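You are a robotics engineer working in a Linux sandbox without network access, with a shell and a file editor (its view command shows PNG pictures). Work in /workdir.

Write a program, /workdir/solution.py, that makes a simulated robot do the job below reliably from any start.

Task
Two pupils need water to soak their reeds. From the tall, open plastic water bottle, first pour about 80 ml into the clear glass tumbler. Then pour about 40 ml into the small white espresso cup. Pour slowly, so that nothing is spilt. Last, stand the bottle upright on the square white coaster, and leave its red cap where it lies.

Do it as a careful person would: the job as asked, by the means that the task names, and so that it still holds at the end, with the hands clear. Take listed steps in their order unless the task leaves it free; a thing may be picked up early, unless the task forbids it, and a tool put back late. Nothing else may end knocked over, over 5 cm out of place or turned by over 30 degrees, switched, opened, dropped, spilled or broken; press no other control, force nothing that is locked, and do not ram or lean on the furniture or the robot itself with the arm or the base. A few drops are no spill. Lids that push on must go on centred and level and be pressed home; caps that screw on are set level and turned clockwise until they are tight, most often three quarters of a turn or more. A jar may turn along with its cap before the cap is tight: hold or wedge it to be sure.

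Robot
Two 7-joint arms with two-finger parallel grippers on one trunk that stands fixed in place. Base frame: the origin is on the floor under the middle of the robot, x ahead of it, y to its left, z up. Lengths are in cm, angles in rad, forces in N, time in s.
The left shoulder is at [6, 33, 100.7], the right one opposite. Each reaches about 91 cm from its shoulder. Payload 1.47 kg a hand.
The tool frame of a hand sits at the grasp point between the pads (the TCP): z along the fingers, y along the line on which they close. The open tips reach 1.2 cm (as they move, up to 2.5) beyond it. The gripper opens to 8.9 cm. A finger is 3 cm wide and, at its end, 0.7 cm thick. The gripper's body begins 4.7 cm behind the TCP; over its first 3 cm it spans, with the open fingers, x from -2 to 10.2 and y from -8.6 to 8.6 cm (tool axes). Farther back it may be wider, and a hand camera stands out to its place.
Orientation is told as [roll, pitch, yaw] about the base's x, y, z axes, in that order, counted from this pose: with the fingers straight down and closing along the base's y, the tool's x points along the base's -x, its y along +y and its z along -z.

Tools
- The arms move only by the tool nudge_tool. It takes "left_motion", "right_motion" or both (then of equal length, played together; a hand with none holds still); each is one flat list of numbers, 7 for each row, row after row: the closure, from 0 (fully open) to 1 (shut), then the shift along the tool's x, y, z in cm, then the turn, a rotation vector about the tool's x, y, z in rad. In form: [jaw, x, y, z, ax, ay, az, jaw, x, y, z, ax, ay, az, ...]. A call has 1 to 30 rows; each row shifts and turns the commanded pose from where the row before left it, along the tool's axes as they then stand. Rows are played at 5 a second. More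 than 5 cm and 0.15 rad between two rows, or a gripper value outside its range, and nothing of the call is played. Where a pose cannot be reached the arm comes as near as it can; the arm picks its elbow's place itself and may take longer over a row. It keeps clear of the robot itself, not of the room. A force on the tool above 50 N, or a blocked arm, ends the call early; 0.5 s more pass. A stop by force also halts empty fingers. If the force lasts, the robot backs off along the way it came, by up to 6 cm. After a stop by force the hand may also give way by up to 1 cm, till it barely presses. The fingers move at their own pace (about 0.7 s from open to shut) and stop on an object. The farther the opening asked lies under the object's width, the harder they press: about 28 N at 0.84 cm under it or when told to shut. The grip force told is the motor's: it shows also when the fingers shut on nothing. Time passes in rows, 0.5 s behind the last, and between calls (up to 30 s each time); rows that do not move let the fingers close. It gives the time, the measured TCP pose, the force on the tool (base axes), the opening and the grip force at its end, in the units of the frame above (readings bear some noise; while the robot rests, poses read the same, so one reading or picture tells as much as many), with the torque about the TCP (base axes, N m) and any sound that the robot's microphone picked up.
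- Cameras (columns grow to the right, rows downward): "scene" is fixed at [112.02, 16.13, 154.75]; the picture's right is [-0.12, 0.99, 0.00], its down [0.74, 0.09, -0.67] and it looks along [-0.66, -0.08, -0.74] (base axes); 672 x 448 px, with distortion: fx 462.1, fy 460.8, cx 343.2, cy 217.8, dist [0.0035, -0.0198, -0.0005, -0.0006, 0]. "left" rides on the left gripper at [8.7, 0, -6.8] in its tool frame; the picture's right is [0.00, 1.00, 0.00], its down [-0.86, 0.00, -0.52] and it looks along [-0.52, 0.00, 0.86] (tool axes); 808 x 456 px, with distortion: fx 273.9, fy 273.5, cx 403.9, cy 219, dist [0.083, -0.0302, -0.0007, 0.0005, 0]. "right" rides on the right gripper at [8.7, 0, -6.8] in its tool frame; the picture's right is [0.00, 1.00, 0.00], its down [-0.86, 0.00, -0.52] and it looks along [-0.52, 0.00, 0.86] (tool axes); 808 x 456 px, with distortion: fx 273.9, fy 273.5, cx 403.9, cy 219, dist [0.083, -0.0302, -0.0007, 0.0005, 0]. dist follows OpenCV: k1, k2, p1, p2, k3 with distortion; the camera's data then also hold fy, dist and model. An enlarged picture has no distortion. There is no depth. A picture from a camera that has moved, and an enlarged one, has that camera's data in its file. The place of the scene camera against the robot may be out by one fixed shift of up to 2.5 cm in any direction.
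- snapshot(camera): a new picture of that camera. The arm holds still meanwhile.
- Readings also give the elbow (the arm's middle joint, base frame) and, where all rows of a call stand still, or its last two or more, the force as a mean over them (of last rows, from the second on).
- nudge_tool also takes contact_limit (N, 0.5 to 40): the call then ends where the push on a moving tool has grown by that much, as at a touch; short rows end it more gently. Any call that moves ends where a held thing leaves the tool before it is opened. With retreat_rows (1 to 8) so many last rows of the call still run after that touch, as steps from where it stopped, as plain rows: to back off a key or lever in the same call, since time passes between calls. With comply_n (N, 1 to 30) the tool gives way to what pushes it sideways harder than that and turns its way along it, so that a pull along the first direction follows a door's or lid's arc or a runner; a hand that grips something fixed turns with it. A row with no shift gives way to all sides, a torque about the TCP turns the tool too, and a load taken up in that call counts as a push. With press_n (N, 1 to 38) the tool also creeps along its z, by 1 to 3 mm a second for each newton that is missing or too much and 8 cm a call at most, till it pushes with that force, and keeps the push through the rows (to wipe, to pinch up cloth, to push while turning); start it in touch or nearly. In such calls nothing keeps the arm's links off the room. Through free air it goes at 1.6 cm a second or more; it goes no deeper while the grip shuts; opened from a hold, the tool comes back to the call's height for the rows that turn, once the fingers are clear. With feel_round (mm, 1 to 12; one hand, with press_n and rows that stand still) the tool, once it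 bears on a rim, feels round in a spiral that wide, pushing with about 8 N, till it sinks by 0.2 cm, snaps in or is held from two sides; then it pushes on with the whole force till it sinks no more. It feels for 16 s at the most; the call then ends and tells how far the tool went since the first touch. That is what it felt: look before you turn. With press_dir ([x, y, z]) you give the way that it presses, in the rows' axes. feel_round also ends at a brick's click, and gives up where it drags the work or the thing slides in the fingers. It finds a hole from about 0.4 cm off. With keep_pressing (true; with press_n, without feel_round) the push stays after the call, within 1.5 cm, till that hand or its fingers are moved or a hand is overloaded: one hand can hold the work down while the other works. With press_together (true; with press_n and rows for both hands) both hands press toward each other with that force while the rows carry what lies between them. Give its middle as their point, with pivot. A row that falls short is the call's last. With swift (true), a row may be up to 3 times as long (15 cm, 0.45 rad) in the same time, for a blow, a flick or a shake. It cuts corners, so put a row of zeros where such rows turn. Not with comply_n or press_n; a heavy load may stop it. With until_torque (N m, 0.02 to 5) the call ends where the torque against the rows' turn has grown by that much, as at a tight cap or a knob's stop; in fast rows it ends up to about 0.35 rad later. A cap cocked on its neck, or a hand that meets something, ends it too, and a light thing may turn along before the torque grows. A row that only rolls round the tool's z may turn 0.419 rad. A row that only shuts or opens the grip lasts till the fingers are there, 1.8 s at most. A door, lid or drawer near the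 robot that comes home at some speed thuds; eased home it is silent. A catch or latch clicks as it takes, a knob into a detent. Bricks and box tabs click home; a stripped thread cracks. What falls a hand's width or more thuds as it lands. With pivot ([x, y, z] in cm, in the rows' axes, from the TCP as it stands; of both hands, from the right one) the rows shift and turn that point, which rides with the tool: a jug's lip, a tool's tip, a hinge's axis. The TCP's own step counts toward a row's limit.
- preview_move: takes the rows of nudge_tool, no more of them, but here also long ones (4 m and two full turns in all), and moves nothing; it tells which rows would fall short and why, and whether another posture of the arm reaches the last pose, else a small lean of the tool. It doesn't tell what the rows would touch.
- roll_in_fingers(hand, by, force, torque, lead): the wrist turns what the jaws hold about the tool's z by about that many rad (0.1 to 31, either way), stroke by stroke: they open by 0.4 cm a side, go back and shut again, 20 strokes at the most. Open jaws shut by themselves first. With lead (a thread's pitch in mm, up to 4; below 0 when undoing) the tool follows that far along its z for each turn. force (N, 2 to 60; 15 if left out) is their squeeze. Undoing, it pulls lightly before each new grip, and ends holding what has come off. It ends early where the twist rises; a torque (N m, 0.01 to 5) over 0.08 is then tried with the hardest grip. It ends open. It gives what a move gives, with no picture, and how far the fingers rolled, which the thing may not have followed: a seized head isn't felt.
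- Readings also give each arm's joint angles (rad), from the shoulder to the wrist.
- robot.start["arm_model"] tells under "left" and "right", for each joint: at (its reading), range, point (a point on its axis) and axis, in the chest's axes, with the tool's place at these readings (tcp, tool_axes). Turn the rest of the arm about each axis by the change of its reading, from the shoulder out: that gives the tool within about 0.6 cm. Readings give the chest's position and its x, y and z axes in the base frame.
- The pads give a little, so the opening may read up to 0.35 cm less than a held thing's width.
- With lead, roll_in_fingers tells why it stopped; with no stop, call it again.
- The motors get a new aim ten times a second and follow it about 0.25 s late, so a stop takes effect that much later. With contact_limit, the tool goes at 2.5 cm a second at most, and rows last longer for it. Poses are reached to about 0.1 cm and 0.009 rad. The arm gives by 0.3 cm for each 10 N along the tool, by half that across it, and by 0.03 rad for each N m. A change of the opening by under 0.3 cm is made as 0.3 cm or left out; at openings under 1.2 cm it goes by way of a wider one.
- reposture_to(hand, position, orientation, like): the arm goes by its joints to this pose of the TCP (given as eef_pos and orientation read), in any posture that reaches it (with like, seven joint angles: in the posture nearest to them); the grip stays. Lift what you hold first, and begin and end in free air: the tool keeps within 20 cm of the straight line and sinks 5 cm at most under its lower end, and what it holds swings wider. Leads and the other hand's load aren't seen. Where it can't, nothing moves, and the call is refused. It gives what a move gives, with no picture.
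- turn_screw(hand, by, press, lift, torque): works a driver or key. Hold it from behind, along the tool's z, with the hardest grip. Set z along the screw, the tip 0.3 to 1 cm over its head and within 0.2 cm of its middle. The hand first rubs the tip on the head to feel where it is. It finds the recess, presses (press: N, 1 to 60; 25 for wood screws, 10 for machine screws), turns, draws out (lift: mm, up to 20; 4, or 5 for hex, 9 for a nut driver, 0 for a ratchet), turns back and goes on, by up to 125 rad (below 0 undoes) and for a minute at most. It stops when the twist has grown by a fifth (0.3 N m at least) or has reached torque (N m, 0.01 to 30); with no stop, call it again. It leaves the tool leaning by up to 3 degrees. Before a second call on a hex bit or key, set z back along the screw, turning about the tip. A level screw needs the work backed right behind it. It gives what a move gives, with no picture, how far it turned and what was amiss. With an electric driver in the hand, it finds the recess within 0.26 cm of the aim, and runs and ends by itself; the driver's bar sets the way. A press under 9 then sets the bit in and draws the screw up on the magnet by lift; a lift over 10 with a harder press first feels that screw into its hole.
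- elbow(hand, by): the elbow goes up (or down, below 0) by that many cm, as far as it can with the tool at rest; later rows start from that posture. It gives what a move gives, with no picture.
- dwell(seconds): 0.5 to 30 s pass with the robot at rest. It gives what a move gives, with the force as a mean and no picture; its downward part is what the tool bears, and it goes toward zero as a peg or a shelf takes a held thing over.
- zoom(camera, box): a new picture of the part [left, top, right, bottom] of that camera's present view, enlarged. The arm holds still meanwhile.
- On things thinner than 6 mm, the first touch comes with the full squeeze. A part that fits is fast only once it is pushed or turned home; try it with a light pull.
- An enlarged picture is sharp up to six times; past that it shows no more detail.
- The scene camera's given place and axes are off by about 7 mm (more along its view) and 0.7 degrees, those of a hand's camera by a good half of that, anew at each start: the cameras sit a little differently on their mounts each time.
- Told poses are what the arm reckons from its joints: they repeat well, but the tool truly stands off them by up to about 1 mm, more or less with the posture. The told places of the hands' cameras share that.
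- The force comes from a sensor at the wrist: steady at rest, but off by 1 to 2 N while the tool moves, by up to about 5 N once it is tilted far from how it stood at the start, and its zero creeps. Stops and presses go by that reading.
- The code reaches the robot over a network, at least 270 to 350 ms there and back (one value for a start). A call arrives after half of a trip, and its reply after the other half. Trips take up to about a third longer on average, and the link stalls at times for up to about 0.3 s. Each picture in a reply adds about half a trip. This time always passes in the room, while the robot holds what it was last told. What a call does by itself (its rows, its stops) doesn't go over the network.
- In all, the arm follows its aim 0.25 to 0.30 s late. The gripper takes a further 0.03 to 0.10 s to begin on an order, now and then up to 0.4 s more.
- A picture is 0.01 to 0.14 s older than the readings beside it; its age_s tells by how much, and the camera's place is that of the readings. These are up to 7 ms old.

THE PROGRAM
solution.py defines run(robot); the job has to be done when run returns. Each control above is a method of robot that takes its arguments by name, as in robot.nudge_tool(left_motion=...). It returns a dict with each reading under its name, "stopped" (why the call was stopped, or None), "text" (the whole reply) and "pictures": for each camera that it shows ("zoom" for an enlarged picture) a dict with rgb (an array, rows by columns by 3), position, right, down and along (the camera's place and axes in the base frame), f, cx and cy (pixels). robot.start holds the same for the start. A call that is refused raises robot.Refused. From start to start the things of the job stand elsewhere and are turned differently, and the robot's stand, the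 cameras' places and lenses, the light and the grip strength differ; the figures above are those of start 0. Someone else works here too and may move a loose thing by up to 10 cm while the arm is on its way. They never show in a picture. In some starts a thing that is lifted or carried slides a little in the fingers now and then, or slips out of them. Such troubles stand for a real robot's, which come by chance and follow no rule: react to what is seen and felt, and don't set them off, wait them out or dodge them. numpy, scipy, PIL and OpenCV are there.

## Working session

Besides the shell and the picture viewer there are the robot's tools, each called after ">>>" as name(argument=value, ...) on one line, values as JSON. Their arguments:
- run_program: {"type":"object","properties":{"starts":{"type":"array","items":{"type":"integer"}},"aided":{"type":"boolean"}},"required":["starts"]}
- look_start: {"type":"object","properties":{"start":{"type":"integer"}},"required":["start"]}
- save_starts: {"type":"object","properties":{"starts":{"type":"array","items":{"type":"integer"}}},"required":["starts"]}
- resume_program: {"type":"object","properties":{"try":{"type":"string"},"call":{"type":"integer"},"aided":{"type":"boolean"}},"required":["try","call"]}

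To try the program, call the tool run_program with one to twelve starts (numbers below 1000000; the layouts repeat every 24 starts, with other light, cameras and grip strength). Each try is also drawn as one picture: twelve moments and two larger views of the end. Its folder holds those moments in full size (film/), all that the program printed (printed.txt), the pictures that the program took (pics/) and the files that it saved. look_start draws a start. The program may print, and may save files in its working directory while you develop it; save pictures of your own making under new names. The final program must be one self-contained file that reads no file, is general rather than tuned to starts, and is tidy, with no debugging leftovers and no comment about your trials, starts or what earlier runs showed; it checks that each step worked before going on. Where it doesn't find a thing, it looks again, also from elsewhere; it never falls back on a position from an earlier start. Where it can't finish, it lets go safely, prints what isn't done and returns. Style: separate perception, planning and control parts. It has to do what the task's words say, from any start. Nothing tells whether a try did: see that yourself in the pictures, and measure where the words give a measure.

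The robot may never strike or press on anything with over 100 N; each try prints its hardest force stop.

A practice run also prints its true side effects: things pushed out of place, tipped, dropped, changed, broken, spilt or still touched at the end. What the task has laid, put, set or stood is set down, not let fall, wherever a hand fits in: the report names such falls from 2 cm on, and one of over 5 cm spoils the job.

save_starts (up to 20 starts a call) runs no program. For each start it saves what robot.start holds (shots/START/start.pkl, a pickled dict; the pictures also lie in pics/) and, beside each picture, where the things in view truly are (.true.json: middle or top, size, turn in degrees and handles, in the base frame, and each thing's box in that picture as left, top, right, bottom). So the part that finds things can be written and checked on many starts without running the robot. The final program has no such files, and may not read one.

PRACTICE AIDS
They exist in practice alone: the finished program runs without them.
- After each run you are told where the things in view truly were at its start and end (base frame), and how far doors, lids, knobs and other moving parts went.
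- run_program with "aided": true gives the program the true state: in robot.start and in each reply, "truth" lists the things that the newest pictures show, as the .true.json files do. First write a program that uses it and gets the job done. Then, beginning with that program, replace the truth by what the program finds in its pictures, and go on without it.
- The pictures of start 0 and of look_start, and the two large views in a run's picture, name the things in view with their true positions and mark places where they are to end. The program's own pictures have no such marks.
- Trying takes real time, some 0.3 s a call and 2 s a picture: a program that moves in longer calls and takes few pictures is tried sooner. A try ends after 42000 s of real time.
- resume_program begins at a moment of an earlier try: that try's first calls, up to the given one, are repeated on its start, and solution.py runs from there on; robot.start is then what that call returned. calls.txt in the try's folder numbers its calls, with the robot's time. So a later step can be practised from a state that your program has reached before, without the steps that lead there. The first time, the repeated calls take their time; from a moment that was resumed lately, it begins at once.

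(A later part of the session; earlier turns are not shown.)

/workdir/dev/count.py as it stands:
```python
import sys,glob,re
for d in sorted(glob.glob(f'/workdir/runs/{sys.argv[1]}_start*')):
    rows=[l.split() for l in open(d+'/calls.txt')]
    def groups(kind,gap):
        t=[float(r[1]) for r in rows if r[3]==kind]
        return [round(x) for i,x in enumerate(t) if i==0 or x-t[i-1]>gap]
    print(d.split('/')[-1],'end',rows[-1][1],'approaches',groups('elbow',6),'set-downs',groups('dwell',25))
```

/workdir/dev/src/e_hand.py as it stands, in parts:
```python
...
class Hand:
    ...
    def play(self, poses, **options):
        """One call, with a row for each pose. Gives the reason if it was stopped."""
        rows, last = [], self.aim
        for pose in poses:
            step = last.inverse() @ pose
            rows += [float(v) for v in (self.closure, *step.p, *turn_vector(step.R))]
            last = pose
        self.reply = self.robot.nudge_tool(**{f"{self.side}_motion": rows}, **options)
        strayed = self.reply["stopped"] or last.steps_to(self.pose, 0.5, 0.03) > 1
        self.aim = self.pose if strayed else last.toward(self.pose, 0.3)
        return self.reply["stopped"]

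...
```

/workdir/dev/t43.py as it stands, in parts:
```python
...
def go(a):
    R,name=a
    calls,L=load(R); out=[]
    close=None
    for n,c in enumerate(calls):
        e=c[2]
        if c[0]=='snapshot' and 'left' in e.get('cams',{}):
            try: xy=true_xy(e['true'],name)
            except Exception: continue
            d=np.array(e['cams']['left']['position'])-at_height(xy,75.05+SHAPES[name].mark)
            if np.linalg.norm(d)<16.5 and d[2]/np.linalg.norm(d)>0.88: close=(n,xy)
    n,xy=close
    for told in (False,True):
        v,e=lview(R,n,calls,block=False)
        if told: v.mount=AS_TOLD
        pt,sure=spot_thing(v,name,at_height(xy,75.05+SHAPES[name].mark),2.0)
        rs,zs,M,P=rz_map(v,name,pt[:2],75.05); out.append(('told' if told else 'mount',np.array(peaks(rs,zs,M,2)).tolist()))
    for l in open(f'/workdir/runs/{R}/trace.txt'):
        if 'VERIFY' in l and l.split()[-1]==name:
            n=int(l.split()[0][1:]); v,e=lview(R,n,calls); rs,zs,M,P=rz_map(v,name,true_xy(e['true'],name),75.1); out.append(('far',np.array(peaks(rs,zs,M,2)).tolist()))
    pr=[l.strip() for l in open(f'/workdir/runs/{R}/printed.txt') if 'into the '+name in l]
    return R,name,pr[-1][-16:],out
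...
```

>>> run_program(starts=[48211,7306,151777,920404,33518,604953,2875,481130,77069,312648,865091,19422])

```text
start 48211: the program ran to its end; ended at 271 s after 115 calls; force stops 0; side effects: none; picture: runs/018_start48211/film.png
truly, at the start (base frame, cm): water bottle middle [69.2, -3.8, 85.6], turned 148.0 degrees; tumbler middle [77.5, 12.7, 79.9], turned -160.0 degrees; espresso cup middle [86.6, 21.8, 78.1], turned 5.0 degrees; coaster middle [53.7, -6.4, 75.1], turned 57.0 degrees; cork phone stand middle [60.8, -16.3, 81.6], turned 60.0 degrees
truly, at the end (base frame, cm): water bottle middle [53.8, -6.5, 85.9], turned 154.0 degrees; tumbler middle [77.5, 12.7, 79.9], turned -160.0 degrees; espresso cup middle [86.6, 21.8, 78.1], turned 5.0 degrees; coaster middle [53.7, -6.4, 75.1], turned 57.0 degrees; cork phone stand middle [60.8, -16.3, 81.6], turned 60.0 degrees; glasses case middle [62.6, 3.9, 76.8], turned 53.0 degrees; computer mouse middle [73.5, -17.7, 76.8], turned 145.0 degrees
truly, parts that move: black laptop end key slides from 0 (shut) to 2 (open) mm: -0 at the start, -0 to -0 on the way, -0 at the end; black laptop send key slides from 0 (shut) to 2 (open) mm: -0 at the start, -0 to -0 on the way, -0 at the end; black laptop backup key slides from 0 (shut) to 2 (open) mm: -0 at the start, -0 to -0 on the way, -0 at the end; black laptop print key slides from 0 (shut) to 2 (open) mm: -0 at the start, -0 to -0 on the way, -0 at the end; black laptop power button slides from 0 (shut) to 2 (open) mm: -0 at the start, -0 to -0 on the way, -0 at the end; black laptop right key slides from 0 (shut) to 2 (open) mm: -0 at the start, -0 to -0 on the way, -0 at the end; gaming chair left armrest slides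 from 0 (shut) to 70 (open) mm: -0 at the start, -0 to -0 on the way, -0 at the end
Done: 80 ml into the tumbler (87 ml poured).
Done: 40 ml into the cup (37 ml poured).
Done: the bottle stood on the coaster.

start 7306: the program ran to its end; ended at 245 s after 100 calls; force stops 0; side effects: none; picture: runs/018_start7306/film.png
truly, at the start (base frame, cm): water bottle middle [63.6, -4.1, 85.6], turned 7.0 degrees; tumbler middle [78.4, 8.7, 79.9], turned -41.0 degrees; espresso cup middle [86.5, 20.4, 78.1], turned -118.0 degrees; coaster middle [50.2, -2.8, 75.1], turned 57.0 degrees; glasses case middle [59.0, 7.4, 76.8], turned 53.0 degrees; cork phone stand middle [57.3, -12.7, 81.6], turned 60.0 degrees
truly, at the end (base frame, cm): water bottle middle [50.1, -3.0, 85.9], turned 42.0 degrees; tumbler middle [78.4, 8.7, 79.9], turned -41.0 degrees; espresso cup middle [86.5, 20.4, 78.1], turned -118.0 degrees; coaster middle [50.2, -2.8, 75.1], turned 57.0 degrees; glasses case middle [59.0, 7.4, 76.8], turned 53.0 degrees; cork phone stand middle [57.3, -12.7, 81.6], turned 60.0 degrees; computer mouse middle [70.0, -14.2, 76.8], turned 145.0 degrees; bottle cap middle [78.5, -6.4, 75.8], turned 45.0 degrees
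truly, parts that move: black laptop print key slides from 0 (shut) to 2 (open) mm: -0 at the start, -0 to -0 on the way, -0 at the end; black laptop backup key slides from 0 (shut) to 2 (open) mm: -0 at the start, -0 to -0 on the way, -0 at the end; black laptop power button slides from 0 (shut) to 2 (open) mm: -0 at the start, -0 to -0 on the way, -0 at the end; black laptop send key slides from 0 (shut) to 2 (open) mm: -0 at the start, -0 to -0 on the way, -0 at the end; black laptop end key slides from 0 (shut) to 2 (open) mm: -0 at the start, -0 to -0 on the way, -0 at the end; black laptop right key slides from 0 (shut) to 2 (open) mm: -0 at the start, -0 to -0 on the way, -0 at the end; black laptop delete key slides from 0 (shut) to 2 (open) mm: -0 at the start, -0 to -0 on the way, -0 at the end; black laptop down key slides from 0 (shut) to 2 (open) mm: -0 at the start, -0 to -0 on the way, -0 at the end
Done: 80 ml into the tumbler (84 ml poured).
Done: 40 ml into the cup (39 ml poured).
Done: the bottle stood on the coaster.

start 151777: the program ran to its end; ended at 235 s after 97 calls; force stops 0; side effects: none; picture: runs/018_start151777/film.png
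truly, at the start (base frame, cm): water bottle middle [64.3, -3.8, 85.6], turned -166.0 degrees; tumbler middle [77.1, 10.8, 79.9], turned 118.0 degrees; espresso cup middle [86.0, 20.9, 78.1], turned 101.0 degrees; coaster middle [50.2, -2.8, 75.1], turned 57.0 degrees; glasses case middle [59.0, 7.4, 76.8], turned 53.0 degrees; cork phone stand middle [57.3, -12.7, 81.6], turned 60.0 degrees
truly, at the end (base frame, cm): water bottle middle [50.3, -2.9, 85.9], turned -124.0 degrees; tumbler middle [77.1, 10.8, 79.9], turned 118.0 degrees; espresso cup middle [86.0, 20.9, 78.1], turned 101.0 degrees; coaster middle [50.2, -2.8, 75.1], turned 57.0 degrees; cork phone stand middle [57.3, -12.7, 81.6], turned 60.0 degrees; glasses case middle [59.0, 7.4, 76.8], turned 53.0 degrees; computer mouse middle [70.0, -14.2, 76.8], turned 145.0 degrees
truly, parts that move: black laptop print key slides from 0 (shut) to 2 (open) mm: -0 at the start, -0 to -0 on the way, -0 at the end; black laptop backup key slides from 0 (shut) to 2 (open) mm: -0 at the start, -0 to -0 on the way, -0 at the end; black laptop power button slides from 0 (shut) to 2 (open) mm: -0 at the start, -0 to -0 on the way, -0 at the end; black laptop send key slides from 0 (shut) to 2 (open) mm: -0 at the start, -0 to -0 on the way, -0 at the end; black laptop end key slides from 0 (shut) to 2 (open) mm: -0 at the start, -0 to -0 on the way, -0 at the end; black laptop right key slides from 0 (shut) to 2 (open) mm: -0 at the start, -0 to -0 on the way, -0 at the end; black laptop delete key slides from 0 (shut) to 2 (open) mm: -0 at the start, -0 to -0 on the way, -0 at the end; gaming chair left armrest slides from 0 (shut) to 70 (open) mm: -0 at the start, -0 to -0 on the way, -0 at the end
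Done: 80 ml into the tumbler (81 ml poured).
Done: 40 ml into the cup (41 ml poured).
Done: the bottle stood on the coaster.

start 920404: the program ran to its end; ended at 224 s after 95 calls; force stops 0; side effects: none; picture: runs/018_start920404/film.png
truly, at the start (base frame, cm): water bottle middle [69.9, 1.8, 85.6], turned 135.0 degrees; tumbler middle [90.9, 20.3, 79.9], turned 132.0 degrees; espresso cup middle [81.1, 12.5, 78.1], turned 169.0 degrees; coaster middle [47.4, -4.1, 75.1], turned -45.0 degrees; cork phone stand middle [60.8, -9.2, 81.6], turned 60.0 degrees
truly, at the end (base frame, cm): water bottle middle [47.4, -4.4, 85.9], turned 135.0 degrees; tumbler middle [90.9, 20.3, 79.9], turned 132.0 degrees; espresso cup middle [81.1, 12.5, 78.1], turned 169.0 degrees; coaster middle [47.4, -4.1, 75.1], turned -45.0 degrees; cork phone stand middle [60.8, -9.2, 81.6], turned 60.0 degrees; glasses case middle [62.6, 10.9, 76.8], turned 53.0 degrees; computer mouse middle [73.5, -10.6, 76.8], turned 145.0 degrees
truly, parts that move: black laptop power button slides from 0 (shut) to 2 (open) mm: -0 at the start, -0 to -0 on the way, -0 at the end; black laptop print key slides from 0 (shut) to 2 (open) mm: -0 at the start, -0 to -0 on the way, -0 at the end; black laptop backup key slides from 0 (shut) to 2 (open) mm: -0 at the start, -0 to -0 on the way, -0 at the end; black laptop send key slides from 0 (shut) to 2 (open) mm: -0 at the start, -0 to -0 on the way, -0 at the end; black laptop end key slides from 0 (shut) to 2 (open) mm: -0 at the start, -0 to -0 on the way, -0 at the end; black laptop delete key slides from 0 (shut) to 2 (open) mm: -0 at the start, -0 to -0 on the way, -0 at the end; black laptop right key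 slides from 0 (shut) to 2 (open) mm: -0 at the start, -0 to -0 on the way, -0 at the end; gaming chair left armrest slides from 0 (shut) to 70 (open) mm: -0 at the start, -0 to -0 on the way, -0 at the end
Done: 80 ml into the tumbler (78 ml poured).
Done: 40 ml into the cup (40 ml poured).
Done: the bottle stood on the coaster.

start 33518: the program ran to its end; ended at 407 s after 203 calls; force stops 0; side effects: none; picture: runs/018_start33518/film.png
truly, at the start (base frame, cm): water bottle middle [65.8, -1.3, 85.6], turned 169.0 degrees; tumbler middle [81.0, 20.9, 79.9], turned 111.0 degrees; espresso cup middle [91.3, 14.8, 78.1], turned -119.0 degrees; coaster middle [50.2, -2.8, 75.1], turned 57.0 degrees; cork phone stand middle [57.3, -12.7, 81.6], turned 60.0 degrees
truly, at the end (base frame, cm): water bottle middle [49.8, -3.0, 85.9], turned 157.0 degrees; tumbler middle [81.0, 20.9, 79.9], turned 111.0 degrees; espresso cup middle [91.3, 14.8, 78.1], turned -119.0 degrees; coaster middle [50.2, -2.8, 75.1], turned 57.0 degrees; glasses case middle [59.0, 7.4, 76.8], turned 53.0 degrees; cork phone stand middle [57.3, -12.7, 81.6], turned 60.0 degrees; computer mouse middle [70.0, -14.2, 76.8], turned 145.0 degrees; bottle cap middle [78.5, -6.4, 75.8], turned 45.0 degrees
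truly, parts that move: black laptop print key slides from 0 (shut) to 2 (open) mm: -0 at the start, -0 to -0 on the way, -0 at the end; black laptop backup key slides from 0 (shut) to 2 (open) mm: -0 at the start, -0 to -0 on the way, -0 at the end; black laptop power button slides from 0 (shut) to 2 (open) mm: -0 at the start, -0 to -0 on the way, -0 at the end; black laptop send key slides from 0 (shut) to 2 (open) mm: -0 at the start, -0 to -0 on the way, -0 at the end; black laptop end key slides from 0 (shut) to 2 (open) mm: -0 at the start, -0 to -0 on the way, -0 at the end; black laptop right key slides from 0 (shut) to 2 (open) mm: -0 at the start, -0 to -0 on the way, -0 at the end; black laptop delete key slides from 0 (shut) to 2 (open) mm: -0 at the start, -0 to -0 on the way, -0 at the end; gaming chair left armrest slides from 0 (shut) to 70 (open) mm: -0 at the start, -0 to -0 on the way, -0 at the end
Done: 80 ml into the tumbler (79 ml poured).
Done: 40 ml into the cup (46 ml poured).
Done: the bottle stood on the coaster.

start 604953: the program ran to its end; ended at 278 s after 116 calls; force stops 0; side effects: none; picture: runs/018_start604953/film.png
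truly, at the start (base frame, cm): water bottle middle [68.9, -8.5, 85.6], turned 116.0 degrees; tumbler middle [88.5, 9.2, 79.9], turned -161.0 degrees; espresso cup middle [86.8, 22.5, 78.1], turned 39.0 degrees; coaster middle [53.7, -6.4, 75.1], turned 57.0 degrees; cork phone stand middle [60.8, -16.3, 81.6], turned 60.0 degrees
truly, at the end (base frame, cm): water bottle middle [53.8, -6.5, 85.9], turned 150.0 degrees; tumbler middle [88.5, 9.2, 79.9], turned -161.0 degrees; espresso cup middle [86.8, 22.5, 78.1], turned 39.0 degrees; coaster middle [53.7, -6.4, 75.1], turned 57.0 degrees; glasses case middle [62.6, 3.9, 76.8], turned 53.0 degrees; cork phone stand middle [60.8, -16.3, 81.6], turned 60.0 degrees; computer mouse middle [73.5, -17.7, 76.8], turned 145.0 degrees; bottle cap middle [82.0, -9.9, 75.8], turned 45.0 degrees
truly, parts that move: black laptop end key slides from 0 (shut) to 2 (open) mm: -0 at the start, -0 to -0 on the way, -0 at the end; black laptop send key slides from 0 (shut) to 2 (open) mm: -0 at the start, -0 to -0 on the way, -0 at the end; black laptop backup key slides from 0 (shut) to 2 (open) mm: -0 at the start, -0 to -0 on the way, -0 at the end; black laptop right key slides from 0 (shut) to 2 (open) mm: -0 at the start, -0 to -0 on the way, -0 at the end; black laptop print key slides from 0 (shut) to 2 (open) mm: -0 at the start, -0 to -0 on the way, -0 at the end; black laptop power button slides from 0 (shut) to 2 (open) mm: -0 at the start, -0 to -0 on the way, -0 at the end; black laptop down key slides from 0 (shut) to 2 (open) mm: -0 at the start, -0 to -0 on the way, -0 at the end; black laptop up key slides from 0 (shut) to 2 (open) mm: -0 at the start, -0 to -0 on the way, -0 at the end
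Done: 80 ml into the tumbler (82 ml poured).
Done: 40 ml into the cup (39 ml poured).
Done: the bottle stood on the coaster.

start 2875: the program ran to its end; ended at 226 s after 99 calls; force stops 0; side effects: none; picture: runs/018_start2875/film.png
truly, at the start (base frame, cm): water bottle middle [69.2, -3.8, 85.6], turned 148.0 degrees; tumbler middle [77.5, 12.7, 79.9], turned -160.0 degrees; espresso cup middle [86.6, 21.8, 78.1], turned 5.0 degrees; coaster middle [53.7, -6.4, 75.1], turned 57.0 degrees; cork phone stand middle [60.8, -16.3, 81.6], turned 60.0 degrees
truly, at the end (base frame, cm): water bottle middle [53.9, -6.4, 85.9], turned 139.0 degrees; tumbler middle [77.5, 12.7, 79.9], turned -160.0 degrees; espresso cup middle [86.6, 21.8, 78.1], turned 5.0 degrees; coaster middle [53.7, -6.4, 75.1], turned 57.0 degrees; glasses case middle [62.6, 3.9, 76.8], turned 53.0 degrees; cork phone stand middle [60.8, -16.3, 81.6], turned 60.0 degrees; computer mouse middle [73.5, -17.7, 76.8], turned 145.0 degrees; bottle cap middle [82.0, -9.9, 75.8], turned 45.0 degrees
truly, parts that move: black laptop end key slides from 0 (shut) to 2 (open) mm: -0 at the start, -0 to -0 on the way, -0 at the end; black laptop send key slides from 0 (shut) to 2 (open) mm: -0 at the start, -0 to -0 on the way, -0 at the end; black laptop backup key slides from 0 (shut) to 2 (open) mm: -0 at the start, -0 to -0 on the way, -0 at the end; black laptop print key slides from 0 (shut) to 2 (open) mm: -0 at the start, -0 to -0 on the way, -0 at the end; black laptop power button slides from 0 (shut) to 2 (open) mm: -0 at the start, -0 to -0 on the way, -0 at the end; black laptop right key slides from 0 (shut) to 2 (open) mm: -0 at the start, -0 to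 -0 on the way, -0 at the end; gaming chair left armrest slides from 0 (shut) to 70 (open) mm: -0 at the start, -0 to -0 on the way, -0 at the end
Done: 80 ml into the tumbler (82 ml poured).
Done: 40 ml into the cup (46 ml poured).
Done: the bottle stood on the coaster.

start 481130: the program ran to its end; ended at 270 s after 117 calls; force stops 0; side effects: none; picture: runs/018_start481130/film.png
truly, at the start (base frame, cm): water bottle middle [74.6, -1.5, 85.6], turned 18.0 degrees; tumbler middle [85.3, 5.9, 79.9], turned 14.0 degrees; espresso cup middle [85.8, 22.4, 78.1], turned 83.0 degrees; coaster middle [50.1, -8.1, 75.1], turned 51.0 degrees; cork phone stand middle [64.3, -12.7, 81.6], turned 60.0 degrees
truly, at the end (base frame, cm): water bottle middle [50.4, -8.2, 85.9], turned 9.0 degrees; tumbler middle [85.3, 5.9, 79.9], turned 14.0 degrees; espresso cup middle [85.8, 22.4, 78.1], turned 83.0 degrees; coaster middle [50.1, -8.1, 75.1], turned 51.0 degrees; cork phone stand middle [64.3, -12.7, 81.6], turned 60.0 degrees; glasses case middle [66.1, 7.4, 76.8], turned 53.0 degrees; computer mouse middle [77.1, -14.2, 76.8], turned 145.0 degrees
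truly, parts that move: black laptop end key slides from 0 (shut) to 2 (open) mm: -0 at the start, -0 to -0 on the way, -0 at the end; black laptop send key slides from 0 (shut) to 2 (open) mm: -0 at the start, -0 to -0 on the way, -0 at the end; black laptop backup key slides from 0 (shut) to 2 (open) mm: -0 at the start, -0 to -0 on the way, -0 at the end; black laptop print key slides from 0 (shut) to 2 (open) mm: -0 at the start, -0 to -0 on the way, -0 at the end; black laptop power button slides from 0 (shut) to 2 (open) mm: -0 at the start, -0 to -0 on the way, -0 at the end; black laptop right key slides from 0 (shut) to 2 (open) mm: -0 at the start, -0 to -0 on the way, -0 at the end; black laptop down key slides from 0 (shut) to 2 (open) mm: -0 at the start, -0 to -0 on the way, -0 at the end; gaming chair left armrest slides from 0 (shut) to 70 (open) mm: -0 at the start, -0 to -0 on the way, -0 at the end
Done: 80 ml into the tumbler (81 ml poured).
Done: 40 ml into the cup (41 ml poured).
Done: the bottle stood on the coaster.

start 77069: the program ran to its end; ended at 333 s after 149 calls; force stops 0; side effects: none; picture: runs/018_start77069/film.png
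truly, at the start (base frame, cm): water bottle middle [66.0, -3.3, 85.6], turned -21.0 degrees; tumbler middle [72.7, 17.4, 79.9], turned 77.0 degrees; espresso cup middle [90.2, 19.4, 78.1], turned -153.0 degrees; coaster middle [50.2, -2.8, 75.1], turned 57.0 degrees; cork phone stand middle [57.3, -12.7, 81.6], turned 60.0 degrees
truly, at the end (base frame, cm): water bottle middle [50.5, -3.1, 85.9], turned -1.0 degrees; tumbler middle [72.7, 17.4, 79.9], turned 77.0 degrees; espresso cup middle [90.2, 19.4, 78.1], turned -153.0 degrees; coaster middle [50.2, -2.8, 75.1], turned 57.0 degrees; cork phone stand middle [57.3, -12.7, 81.6], turned 60.0 degrees; glasses case middle [59.0, 7.4, 76.8], turned 53.0 degrees; computer mouse middle [70.0, -14.2, 76.8], turned 145.0 degrees
truly, parts that move: black laptop print key slides from 0 (shut) to 2 (open) mm: -0 at the start, -0 to -0 on the way, -0 at the end; black laptop backup key slides from 0 (shut) to 2 (open) mm: -0 at the start, -0 to -0 on the way, -0 at the end; black laptop power button slides from 0 (shut) to 2 (open) mm: -0 at the start, -0 to -0 on the way, -0 at the end; black laptop send key slides from 0 (shut) to 2 (open) mm: -0 at the start, -0 to -0 on the way, -0 at the end; black laptop end key slides from 0 (shut) to 2 (open) mm: -0 at the start, -0 to -0 on the way, -0 at the end; black laptop right key slides from 0 (shut) to 2 (open) mm: -0 at the start, -0 to -0 on the way, -0 at the end; black laptop delete key slides from 0 (shut) to 2 (open) mm: -0 at the start, -0 to -0 on the way, -0 at the end; gaming chair left armrest slides from 0 (shut) to 70 (open) mm: -0 at the start, -0 to -0 on the way, -0 at the end
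Done: 80 ml into the tumbler (78 ml poured).
Done: 40 ml into the cup (53 ml poured).
Done: the bottle stood on the coaster.

start 312648: the program ran to its end; ended at 228 s after 97 calls; force stops 0; side effects: none; picture: runs/018_start312648/film.png
truly, at the start (base frame, cm): water bottle middle [64.2, 3.0, 85.6], turned 117.0 degrees; tumbler middle [85.3, 23.5, 79.9], turned 139.0 degrees; espresso cup middle [68.3, 16.8, 78.1], turned 133.0 degrees; coaster middle [46.7, 0.7, 75.1], turned 57.0 degrees; cork phone stand middle [53.7, -9.2, 81.6], turned 60.0 degrees
truly, at the end (base frame, cm): water bottle middle [46.8, 0.6, 85.9], turned 130.0 degrees; tumbler middle [85.3, 23.5, 79.9], turned 139.0 degrees; espresso cup middle [68.3, 16.8, 78.1], turned 133.0 degrees; coaster middle [46.7, 0.7, 75.1], turned 57.0 degrees; cork phone stand middle [53.7, -9.2, 81.6], turned 60.0 degrees; glasses case middle [55.5, 10.9, 76.8], turned 53.0 degrees; computer mouse middle [66.5, -10.6, 76.8], turned 145.0 degrees
truly, parts that move: black laptop print key slides from 0 (shut) to 2 (open) mm: -0 at the start, -0 to -0 on the way, -0 at the end; black laptop backup key slides from 0 (shut) to 2 (open) mm: -0 at the start, -0 to -0 on the way, -0 at the end; black laptop power button slides from 0 (shut) to 2 (open) mm: -0 at the start, -0 to -0 on the way, -0 at the end; black laptop send key slides from 0 (shut) to 2 (open) mm: -0 at the start, -0 to -0 on the way, -0 at the end; black laptop end key slides from 0 (shut) to 2 (open) mm: -0 at the start, -0 to -0 on the way, -0 at the end; black laptop right key slides from 0 (shut) to 2 (open) mm: -0 at the start, -0 to -0 on the way, -0 at the end; black laptop lid turns from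 0 (shut) to 130 (open) degrees: 101 at the start, 101 to 101 on the way, 101 at the end; black laptop delete key slides from 0 (shut) to 2 (open) mm: -0 at the start, -0 to -0 on the way, -0 at the end
Done: 80 ml into the tumbler (88 ml poured).
Done: 40 ml into the cup (47 ml poured).
Done: the bottle stood on the coaster.

start 865091: the program ran to its end; ended at 435 s after 202 calls; force stops 0; side effects: none; picture: runs/018_start865091/film.png
truly, at the start (base frame, cm): water bottle middle [69.1, 2.9, 85.6], turned -123.0 degrees; tumbler middle [87.8, 20.8, 79.9], turned 57.0 degrees; espresso cup middle [75.7, 13.1, 78.1], turned -146.0 degrees; coaster middle [47.2, -3.7, 75.1], turned 131.0 degrees; cork phone stand middle [57.3, -12.7, 81.6], turned 60.0 degrees; glasses case middle [59.0, 7.4, 76.8], turned 53.0 degrees
truly, at the end (base frame, cm): water bottle middle [47.0, -3.7, 85.9], turned -138.0 degrees; tumbler middle [87.8, 20.8, 79.9], turned 57.0 degrees; espresso cup middle [75.7, 13.1, 78.1], turned -146.0 degrees; coaster middle [47.2, -3.7, 75.1], turned 131.0 degrees; cork phone stand middle [57.3, -12.7, 81.6], turned 60.0 degrees; glasses case middle [59.0, 7.4, 76.8], turned 53.0 degrees; computer mouse middle [70.0, -14.2, 76.8], turned 145.0 degrees
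truly, parts that move: black laptop print key slides from 0 (shut) to 2 (open) mm: -0 at the start, -0 to -0 on the way, -0 at the end; black laptop backup key slides from 0 (shut) to 2 (open) mm: -0 at the start, -0 to -0 on the way, -0 at the end; black laptop power button slides from 0 (shut) to 2 (open) mm: -0 at the start, -0 to -0 on the way, -0 at the end; black laptop send key slides from 0 (shut) to 2 (open) mm: -0 at the start, -0 to -0 on the way, -0 at the end; black laptop end key slides from 0 (shut) to 2 (open) mm: -0 at the start, -0 to -0 on the way, -0 at the end; black laptop right key slides from 0 (shut) to 2 (open) mm: -0 at the start, -0 to -0 on the way, -0 at the end; black laptop delete key slides from 0 (shut) to 2 (open) mm: -0 at the start, -0 to -0 on the way, -0 at the end; gaming chair left armrest slides from 0 (shut) to 70 (open) mm: -0 at the start, -0 to -0 on the way, -0 at the end
Done: 80 ml into the tumbler (76 ml poured).
Done: 40 ml into the cup (41 ml poured).
Done: the bottle stood on the coaster.

start 19422: the program ran to its end; ended at 508 s after 248 calls; force stops 0; side effects: coffee cup tipped; coffee cup was pushed out of place; picture: runs/018_start19422/film.png
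truly, at the start (base frame, cm): water bottle middle [67.9, -1.3, 85.6], turned 117.0 degrees; tumbler middle [78.4, 9.0, 79.9], turned -152.0 degrees; espresso cup middle [81.9, 24.7, 78.1], turned -138.0 degrees; coaster middle [50.2, -2.8, 75.1], turned 57.0 degrees; cork phone stand middle [57.3, -12.7, 81.6], turned 60.0 degrees; glasses case middle [59.0, 7.4, 76.8], turned 53.0 degrees
truly, at the end (base frame, cm): water bottle middle [67.8, -1.4, 85.6], turned 98.0 degrees; tumbler middle [78.4, 9.0, 79.9], turned -152.0 degrees; espresso cup middle [82.1, 21.5, 77.5], turned -165.0 degrees; coaster middle [50.2, -2.8, 75.1], turned 57.0 degrees; glasses case middle [59.0, 7.4, 76.8], turned 53.0 degrees; cork phone stand middle [57.3, -12.7, 81.6], turned 60.0 degrees; computer mouse middle [70.0, -14.2, 76.8], turned 145.0 degrees; bottle cap middle [78.5, -6.4, 75.8], turned 45.0 degrees; mouse mat middle [80.6, 15.5, 75.1], turned 45.0 degrees; usb hub cord middle [85.5, -8.2, 75.3]; black laptop end key middle [79.2, -21.9, 76.7], slid to -0.0 (shut 0.0, open 0.2); black laptop send key middle [77.8, -23.3, 76.7], slid to -0.0 (shut 0.0, open 0.2); black laptop backup key middle [76.5, -24.7, 76.7], slid to -0.0 (shut 0.0, open 0.2); black laptop print key middle [75.1, -26.0, 76.7], slid to -0.0 (shut 0.0, open 0.2); black laptop right key middle [82.5, -22.3, 76.7], slid to -0.0 (shut 0.0, open 0.2); black laptop power button middle [73.3, -27.9, 76.7], slid to -0.0 (shut 0.0, open 0.2)
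truly, parts that move: black laptop print key slides from 0 (shut) to 2 (open) mm: -0 at the start, -0 to -0 on the way, -0 at the end; black laptop backup key slides from 0 (shut) to 2 (open) mm: -0 at the start, -0 to -0 on the way, -0 at the end; black laptop power button slides from 0 (shut) to 2 (open) mm: -0 at the start, -0 to -0 on the way, -0 at the end; black laptop send key slides from 0 (shut) to 2 (open) mm: -0 at the start, -0 to -0 on the way, -0 at the end; black laptop end key slides from 0 (shut) to 2 (open) mm: -0 at the start, -0 to -0 on the way, -0 at the end; black laptop right key slides from 0 (shut) to 2 (open) mm: -0 at the start, -0 to -0 on the way, -0 at the end; black laptop delete key slides from 0 (shut) to 2 (open) mm: -0 at the start, -0 to -0 on the way, -0 at the end; black laptop down key slides from 0 (shut) to 2 (open) mm: -0 at the start, -0 to -0 on the way, -0 at the end
Cannot finish: the cup is no longer to be seen.
Done: 80 ml into the tumbler (81 ml poured).
NOT done: 40 ml into the cup (0 ml poured).
NOT done: the bottle stood on the coaster.
```

View /workdir/runs/018_start19422/film.png

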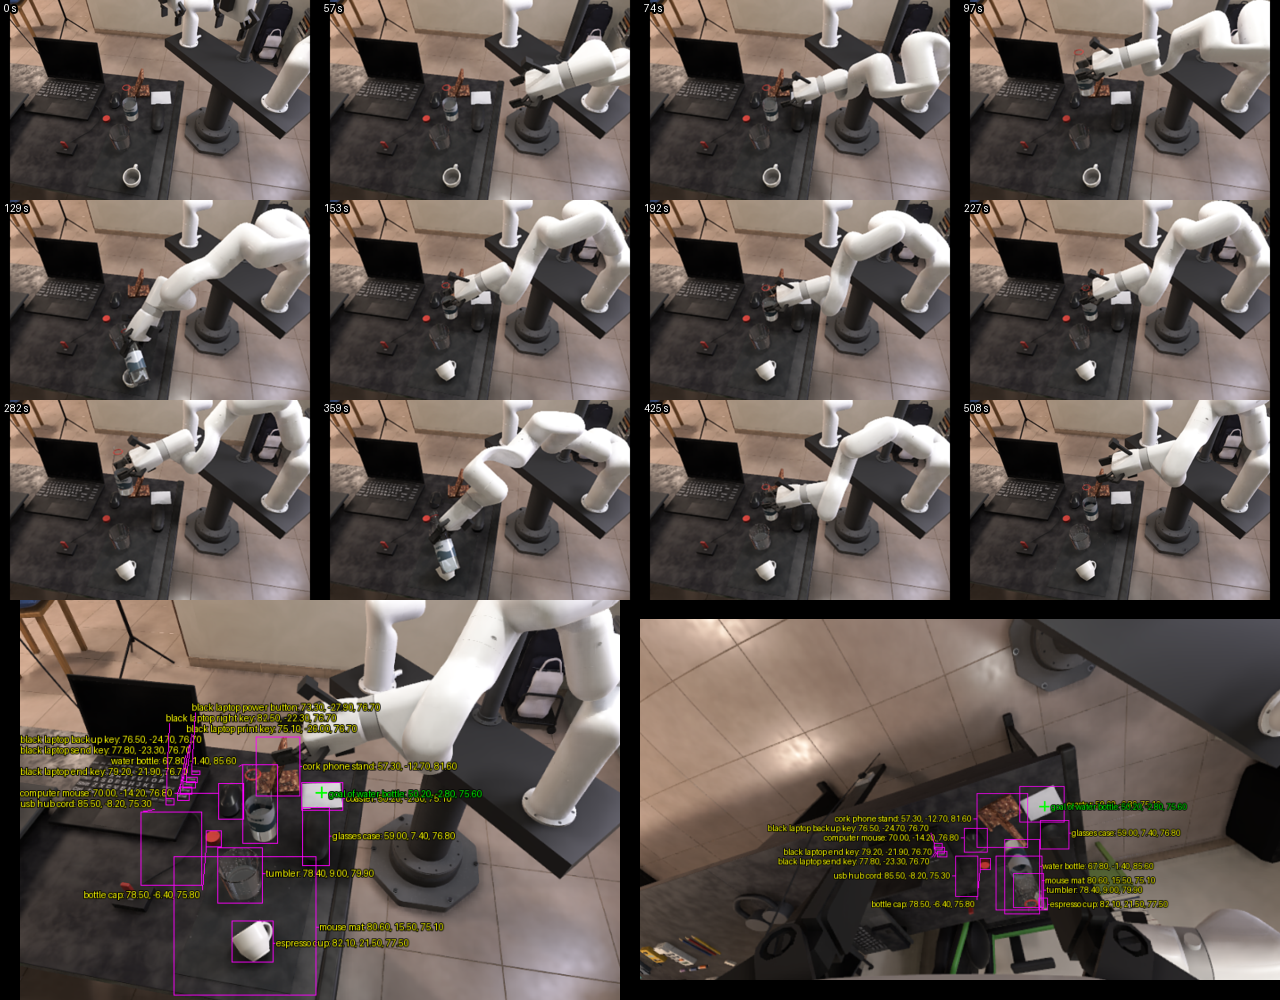

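```bash
cd /workdir; python dev/count.py 018; sed -n 36,250p runs/018_start19422/calls.txt | sed 's/ s / /; s/nudge_tool/n/; s/snapshot/SNAP/' | tr '\n' ';'; echo; ls runs/018_start19422/pics/*.png | xargs -n1 basename | sed 's/.png//' | tr '\n' ' '
```

```text
018_start151777 end 234.5 approaches [64] set-downs [217]
018_start19422 end 507.3 approaches [63, 176, 242, 400] set-downs [155, 220, 378, 490]
018_start2875 end 225.5 approaches [61] set-downs [209]
018_start312648 end 227.9 approaches [62] set-downs [210]
018_start33518 end 407.1 approaches [60, 158, 254] set-downs [131, 231, 391]
018_start481130 end 270.1 approaches [61] set-downs [253]
018_start48211 end 270.8 approaches [62] set-downs [254]
018_start604953 end 278.0 approaches [64] set-downs [261]
018_start7306 end 244.4 approaches [65] set-downs [227]
018_start77069 end 332.5 approaches [62, 157] set-downs [132, 317]
018_start865091 end 434.4 approaches [63, 163, 274] set-downs [138, 253, 418]
018_start920404 end 224.1 approaches [62] set-downs [207]
36 89.3 n;37 90.4 n;38 91.0 SNAP;39 93.4 n;40 93.7 SNAP;41 97.2 n;42 97.5 SNAP;43 98.2 zoom;44 101.5 n;45 101.8 SNAP;46 102.5 zoom;47 109.1 n;48 113.5 n;49 113.9 SNAP;50 117.3 n;51 117.7 SNAP;52 121.1 n;53 121.5 SNAP;54 128.8 n;55 133.5 n;56 136.6 n;57 137.0 SNAP;58 143.6 n;59 143.9 SNAP;60 148.3 n;61 148.7 SNAP;62 152.9 n;63 154.8 dwell;64 159.3 n;65 161.2 dwell;66 162.9 n;67 164.2 n;68 165.6 n;69 168.7 n;70 171.4 n;71 172.6 n;72 175.0 n;73 176.2 elbow;74 176.6 SNAP;75 177.2 zoom;76 179.0 n;77 179.3 SNAP;78 182.2 n;79 182.5 SNAP;80 184.8 n;81 185.1 SNAP;82 187.4 n;83 187.8 SNAP;84 189.8 n;85 190.2 SNAP;86 192.5 n;87 192.9 SNAP;88 194.8 n;89 196.1 n;90 197.2 n;91 198.5 n;92 199.7 n;93 200.8 n;94 202.0 n;95 203.8 n;96 204.9 n;97 205.4 SNAP;98 207.7 n;99 208.1 SNAP;100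 211.6 n;101 212.0 SNAP;102 214.3 n;103 214.6 SNAP;104 218.6 n;105 220.4 dwell;106 225.0 n;107 226.9 dwell;108 228.7 n;109 230.0 n;110 231.3 n;111 234.5 n;112 237.1 n;113 238.2 n;114 240.6 n;115 241.8 elbow;116 242.2 SNAP;117 242.9 zoom;118 244.7 n;119 245.1 SNAP;120 247.9 n;121 248.3 SNAP;122 250.6 n;123 251.0 SNAP;124 253.2 n;125 253.6 SNAP;126 255.8 n;127 256.1 SNAP;128 258.5 n;129 258.8 SNAP;130 260.7 n;131 262.0 n;132 263.1 n;133 264.5 n;134 265.6 n;135 267.0 n;136 268.2 n;137 269.5 n;138 270.6 n;139 271.0 SNAP;140 273.4 n;141 273.8 SNAP;142 277.2 n;143 277.6 SNAP;144 278.3 zoom;145 281.7 n;146 282.1 SNAP;147 282.9 zoom;148 289.9 n;149 294.2 n;150 294.6 SNAP;151 295.5 zoom;152 299.0 n;153 299.4 SNAP;154 302.8 n;155 303.2 SNAP;156 310.5 n;157 315.4 n;158 319.3 n;159 319.7 SNAP;160 326.0 n;161 326.4 SNAP;162 327.1 zoom;163 330.4 n;164 330.8 SNAP;165 331.5 zoom;166 341.1 n;167 341.5 SNAP;168 342.4 zoom;169 345.9 n;170 346.2 SNAP;171 350.0 n;172 350.3 SNAP;173 356.3 n;174 359.2 n;175 359.6 SNAP;176 366.3 n;177 366.7 SNAP;178 371.1 n;179 371.5 SNAP;180 375.8 n;181 377.6 dwell;182 382.2 n;183 384.0 dwell;184 385.7 n;185 387.0 n;186 388.3 n;187 391.5 n;188 394.4 n;189 395.6 n;190 398.0 n;191 399.6 elbow;192 400.0 SNAP;193 400.8 zoom;194 402.5 n;195 403.0 SNAP;196 405.6 n;197 406.0 SNAP;198 408.3 n;199 408.7 SNAP;200 410.9 n;201 411.4 SNAP;202 413.5 n;203 413.9 SNAP;204 416.2 n;205 416.6 SNAP;206 418.5 n;207 419.8 n;208 420.9 n;209 422.4 n;210 423.6 n;211 424.9 n;212 426.1 n;213 428.0 n;214 429.2 n;215 429.5 SNAP;216 431.8 n;217 432.2 SNAP;218 436.2 n;219 436.6 SNAP;220 437.4 zoom;221 440.6 n;222 441.1 SNAP;223 441.8 zoom;224 449.3 n;225 454.4 n;226 454.8 SNAP;227 455.6 zoom;228 460.8 n;229 464.3 n;230 464.6 SNAP;231 465.3 zoom;232 468.1 n;233 468.5 SNAP;234 472.4 n;235 472.8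 SNAP;236 473.5 zoom;237 476.3 n;238 483.6 n;239 484.0 SNAP;240 488.5 n;241 490.4 dwell;242 495.0 n;243 496.8 dwell;244 498.6 n;245 499.9 n;246 501.2 n;247 504.4 n;248 507.3 n;
000_left 000_right 000_scene 006_left 009_left 012_left 014_left 015_right 021_left 023_left 026_left 028_left 031_left 033_left 036_left 048_left 050_left 053_left 054_zoom 056_left 057_zoom 062_left 065_left 067_left 073_left 075_left 078_left 094_left 095_zoom 097_left 100_left 102_left 104_left 106_left 109_left 120_left 122_left 124_left 126_left 142_left 143_zoom 145_left 147_left 149_left 152_left 154_left 156_left 167_left 169_left 171_left 172_zoom 175_left 176_zoom 179_left 180_zoom 183_left 185_left 190_left 192_left 193_zoom 195_left 196_zoom 199_left 200_zoom 202_left 204_left 208_left 210_left 212_left 226_left 227_zoom 230_left 232_left 234_left 236_left 238_left 240_left 251_left 253_left 255_left 256_zoom 258_left 259_zoom 263_left 264_zoom 267_left 268_zoom 270_left 272_left 273_zoom 277_left 
```

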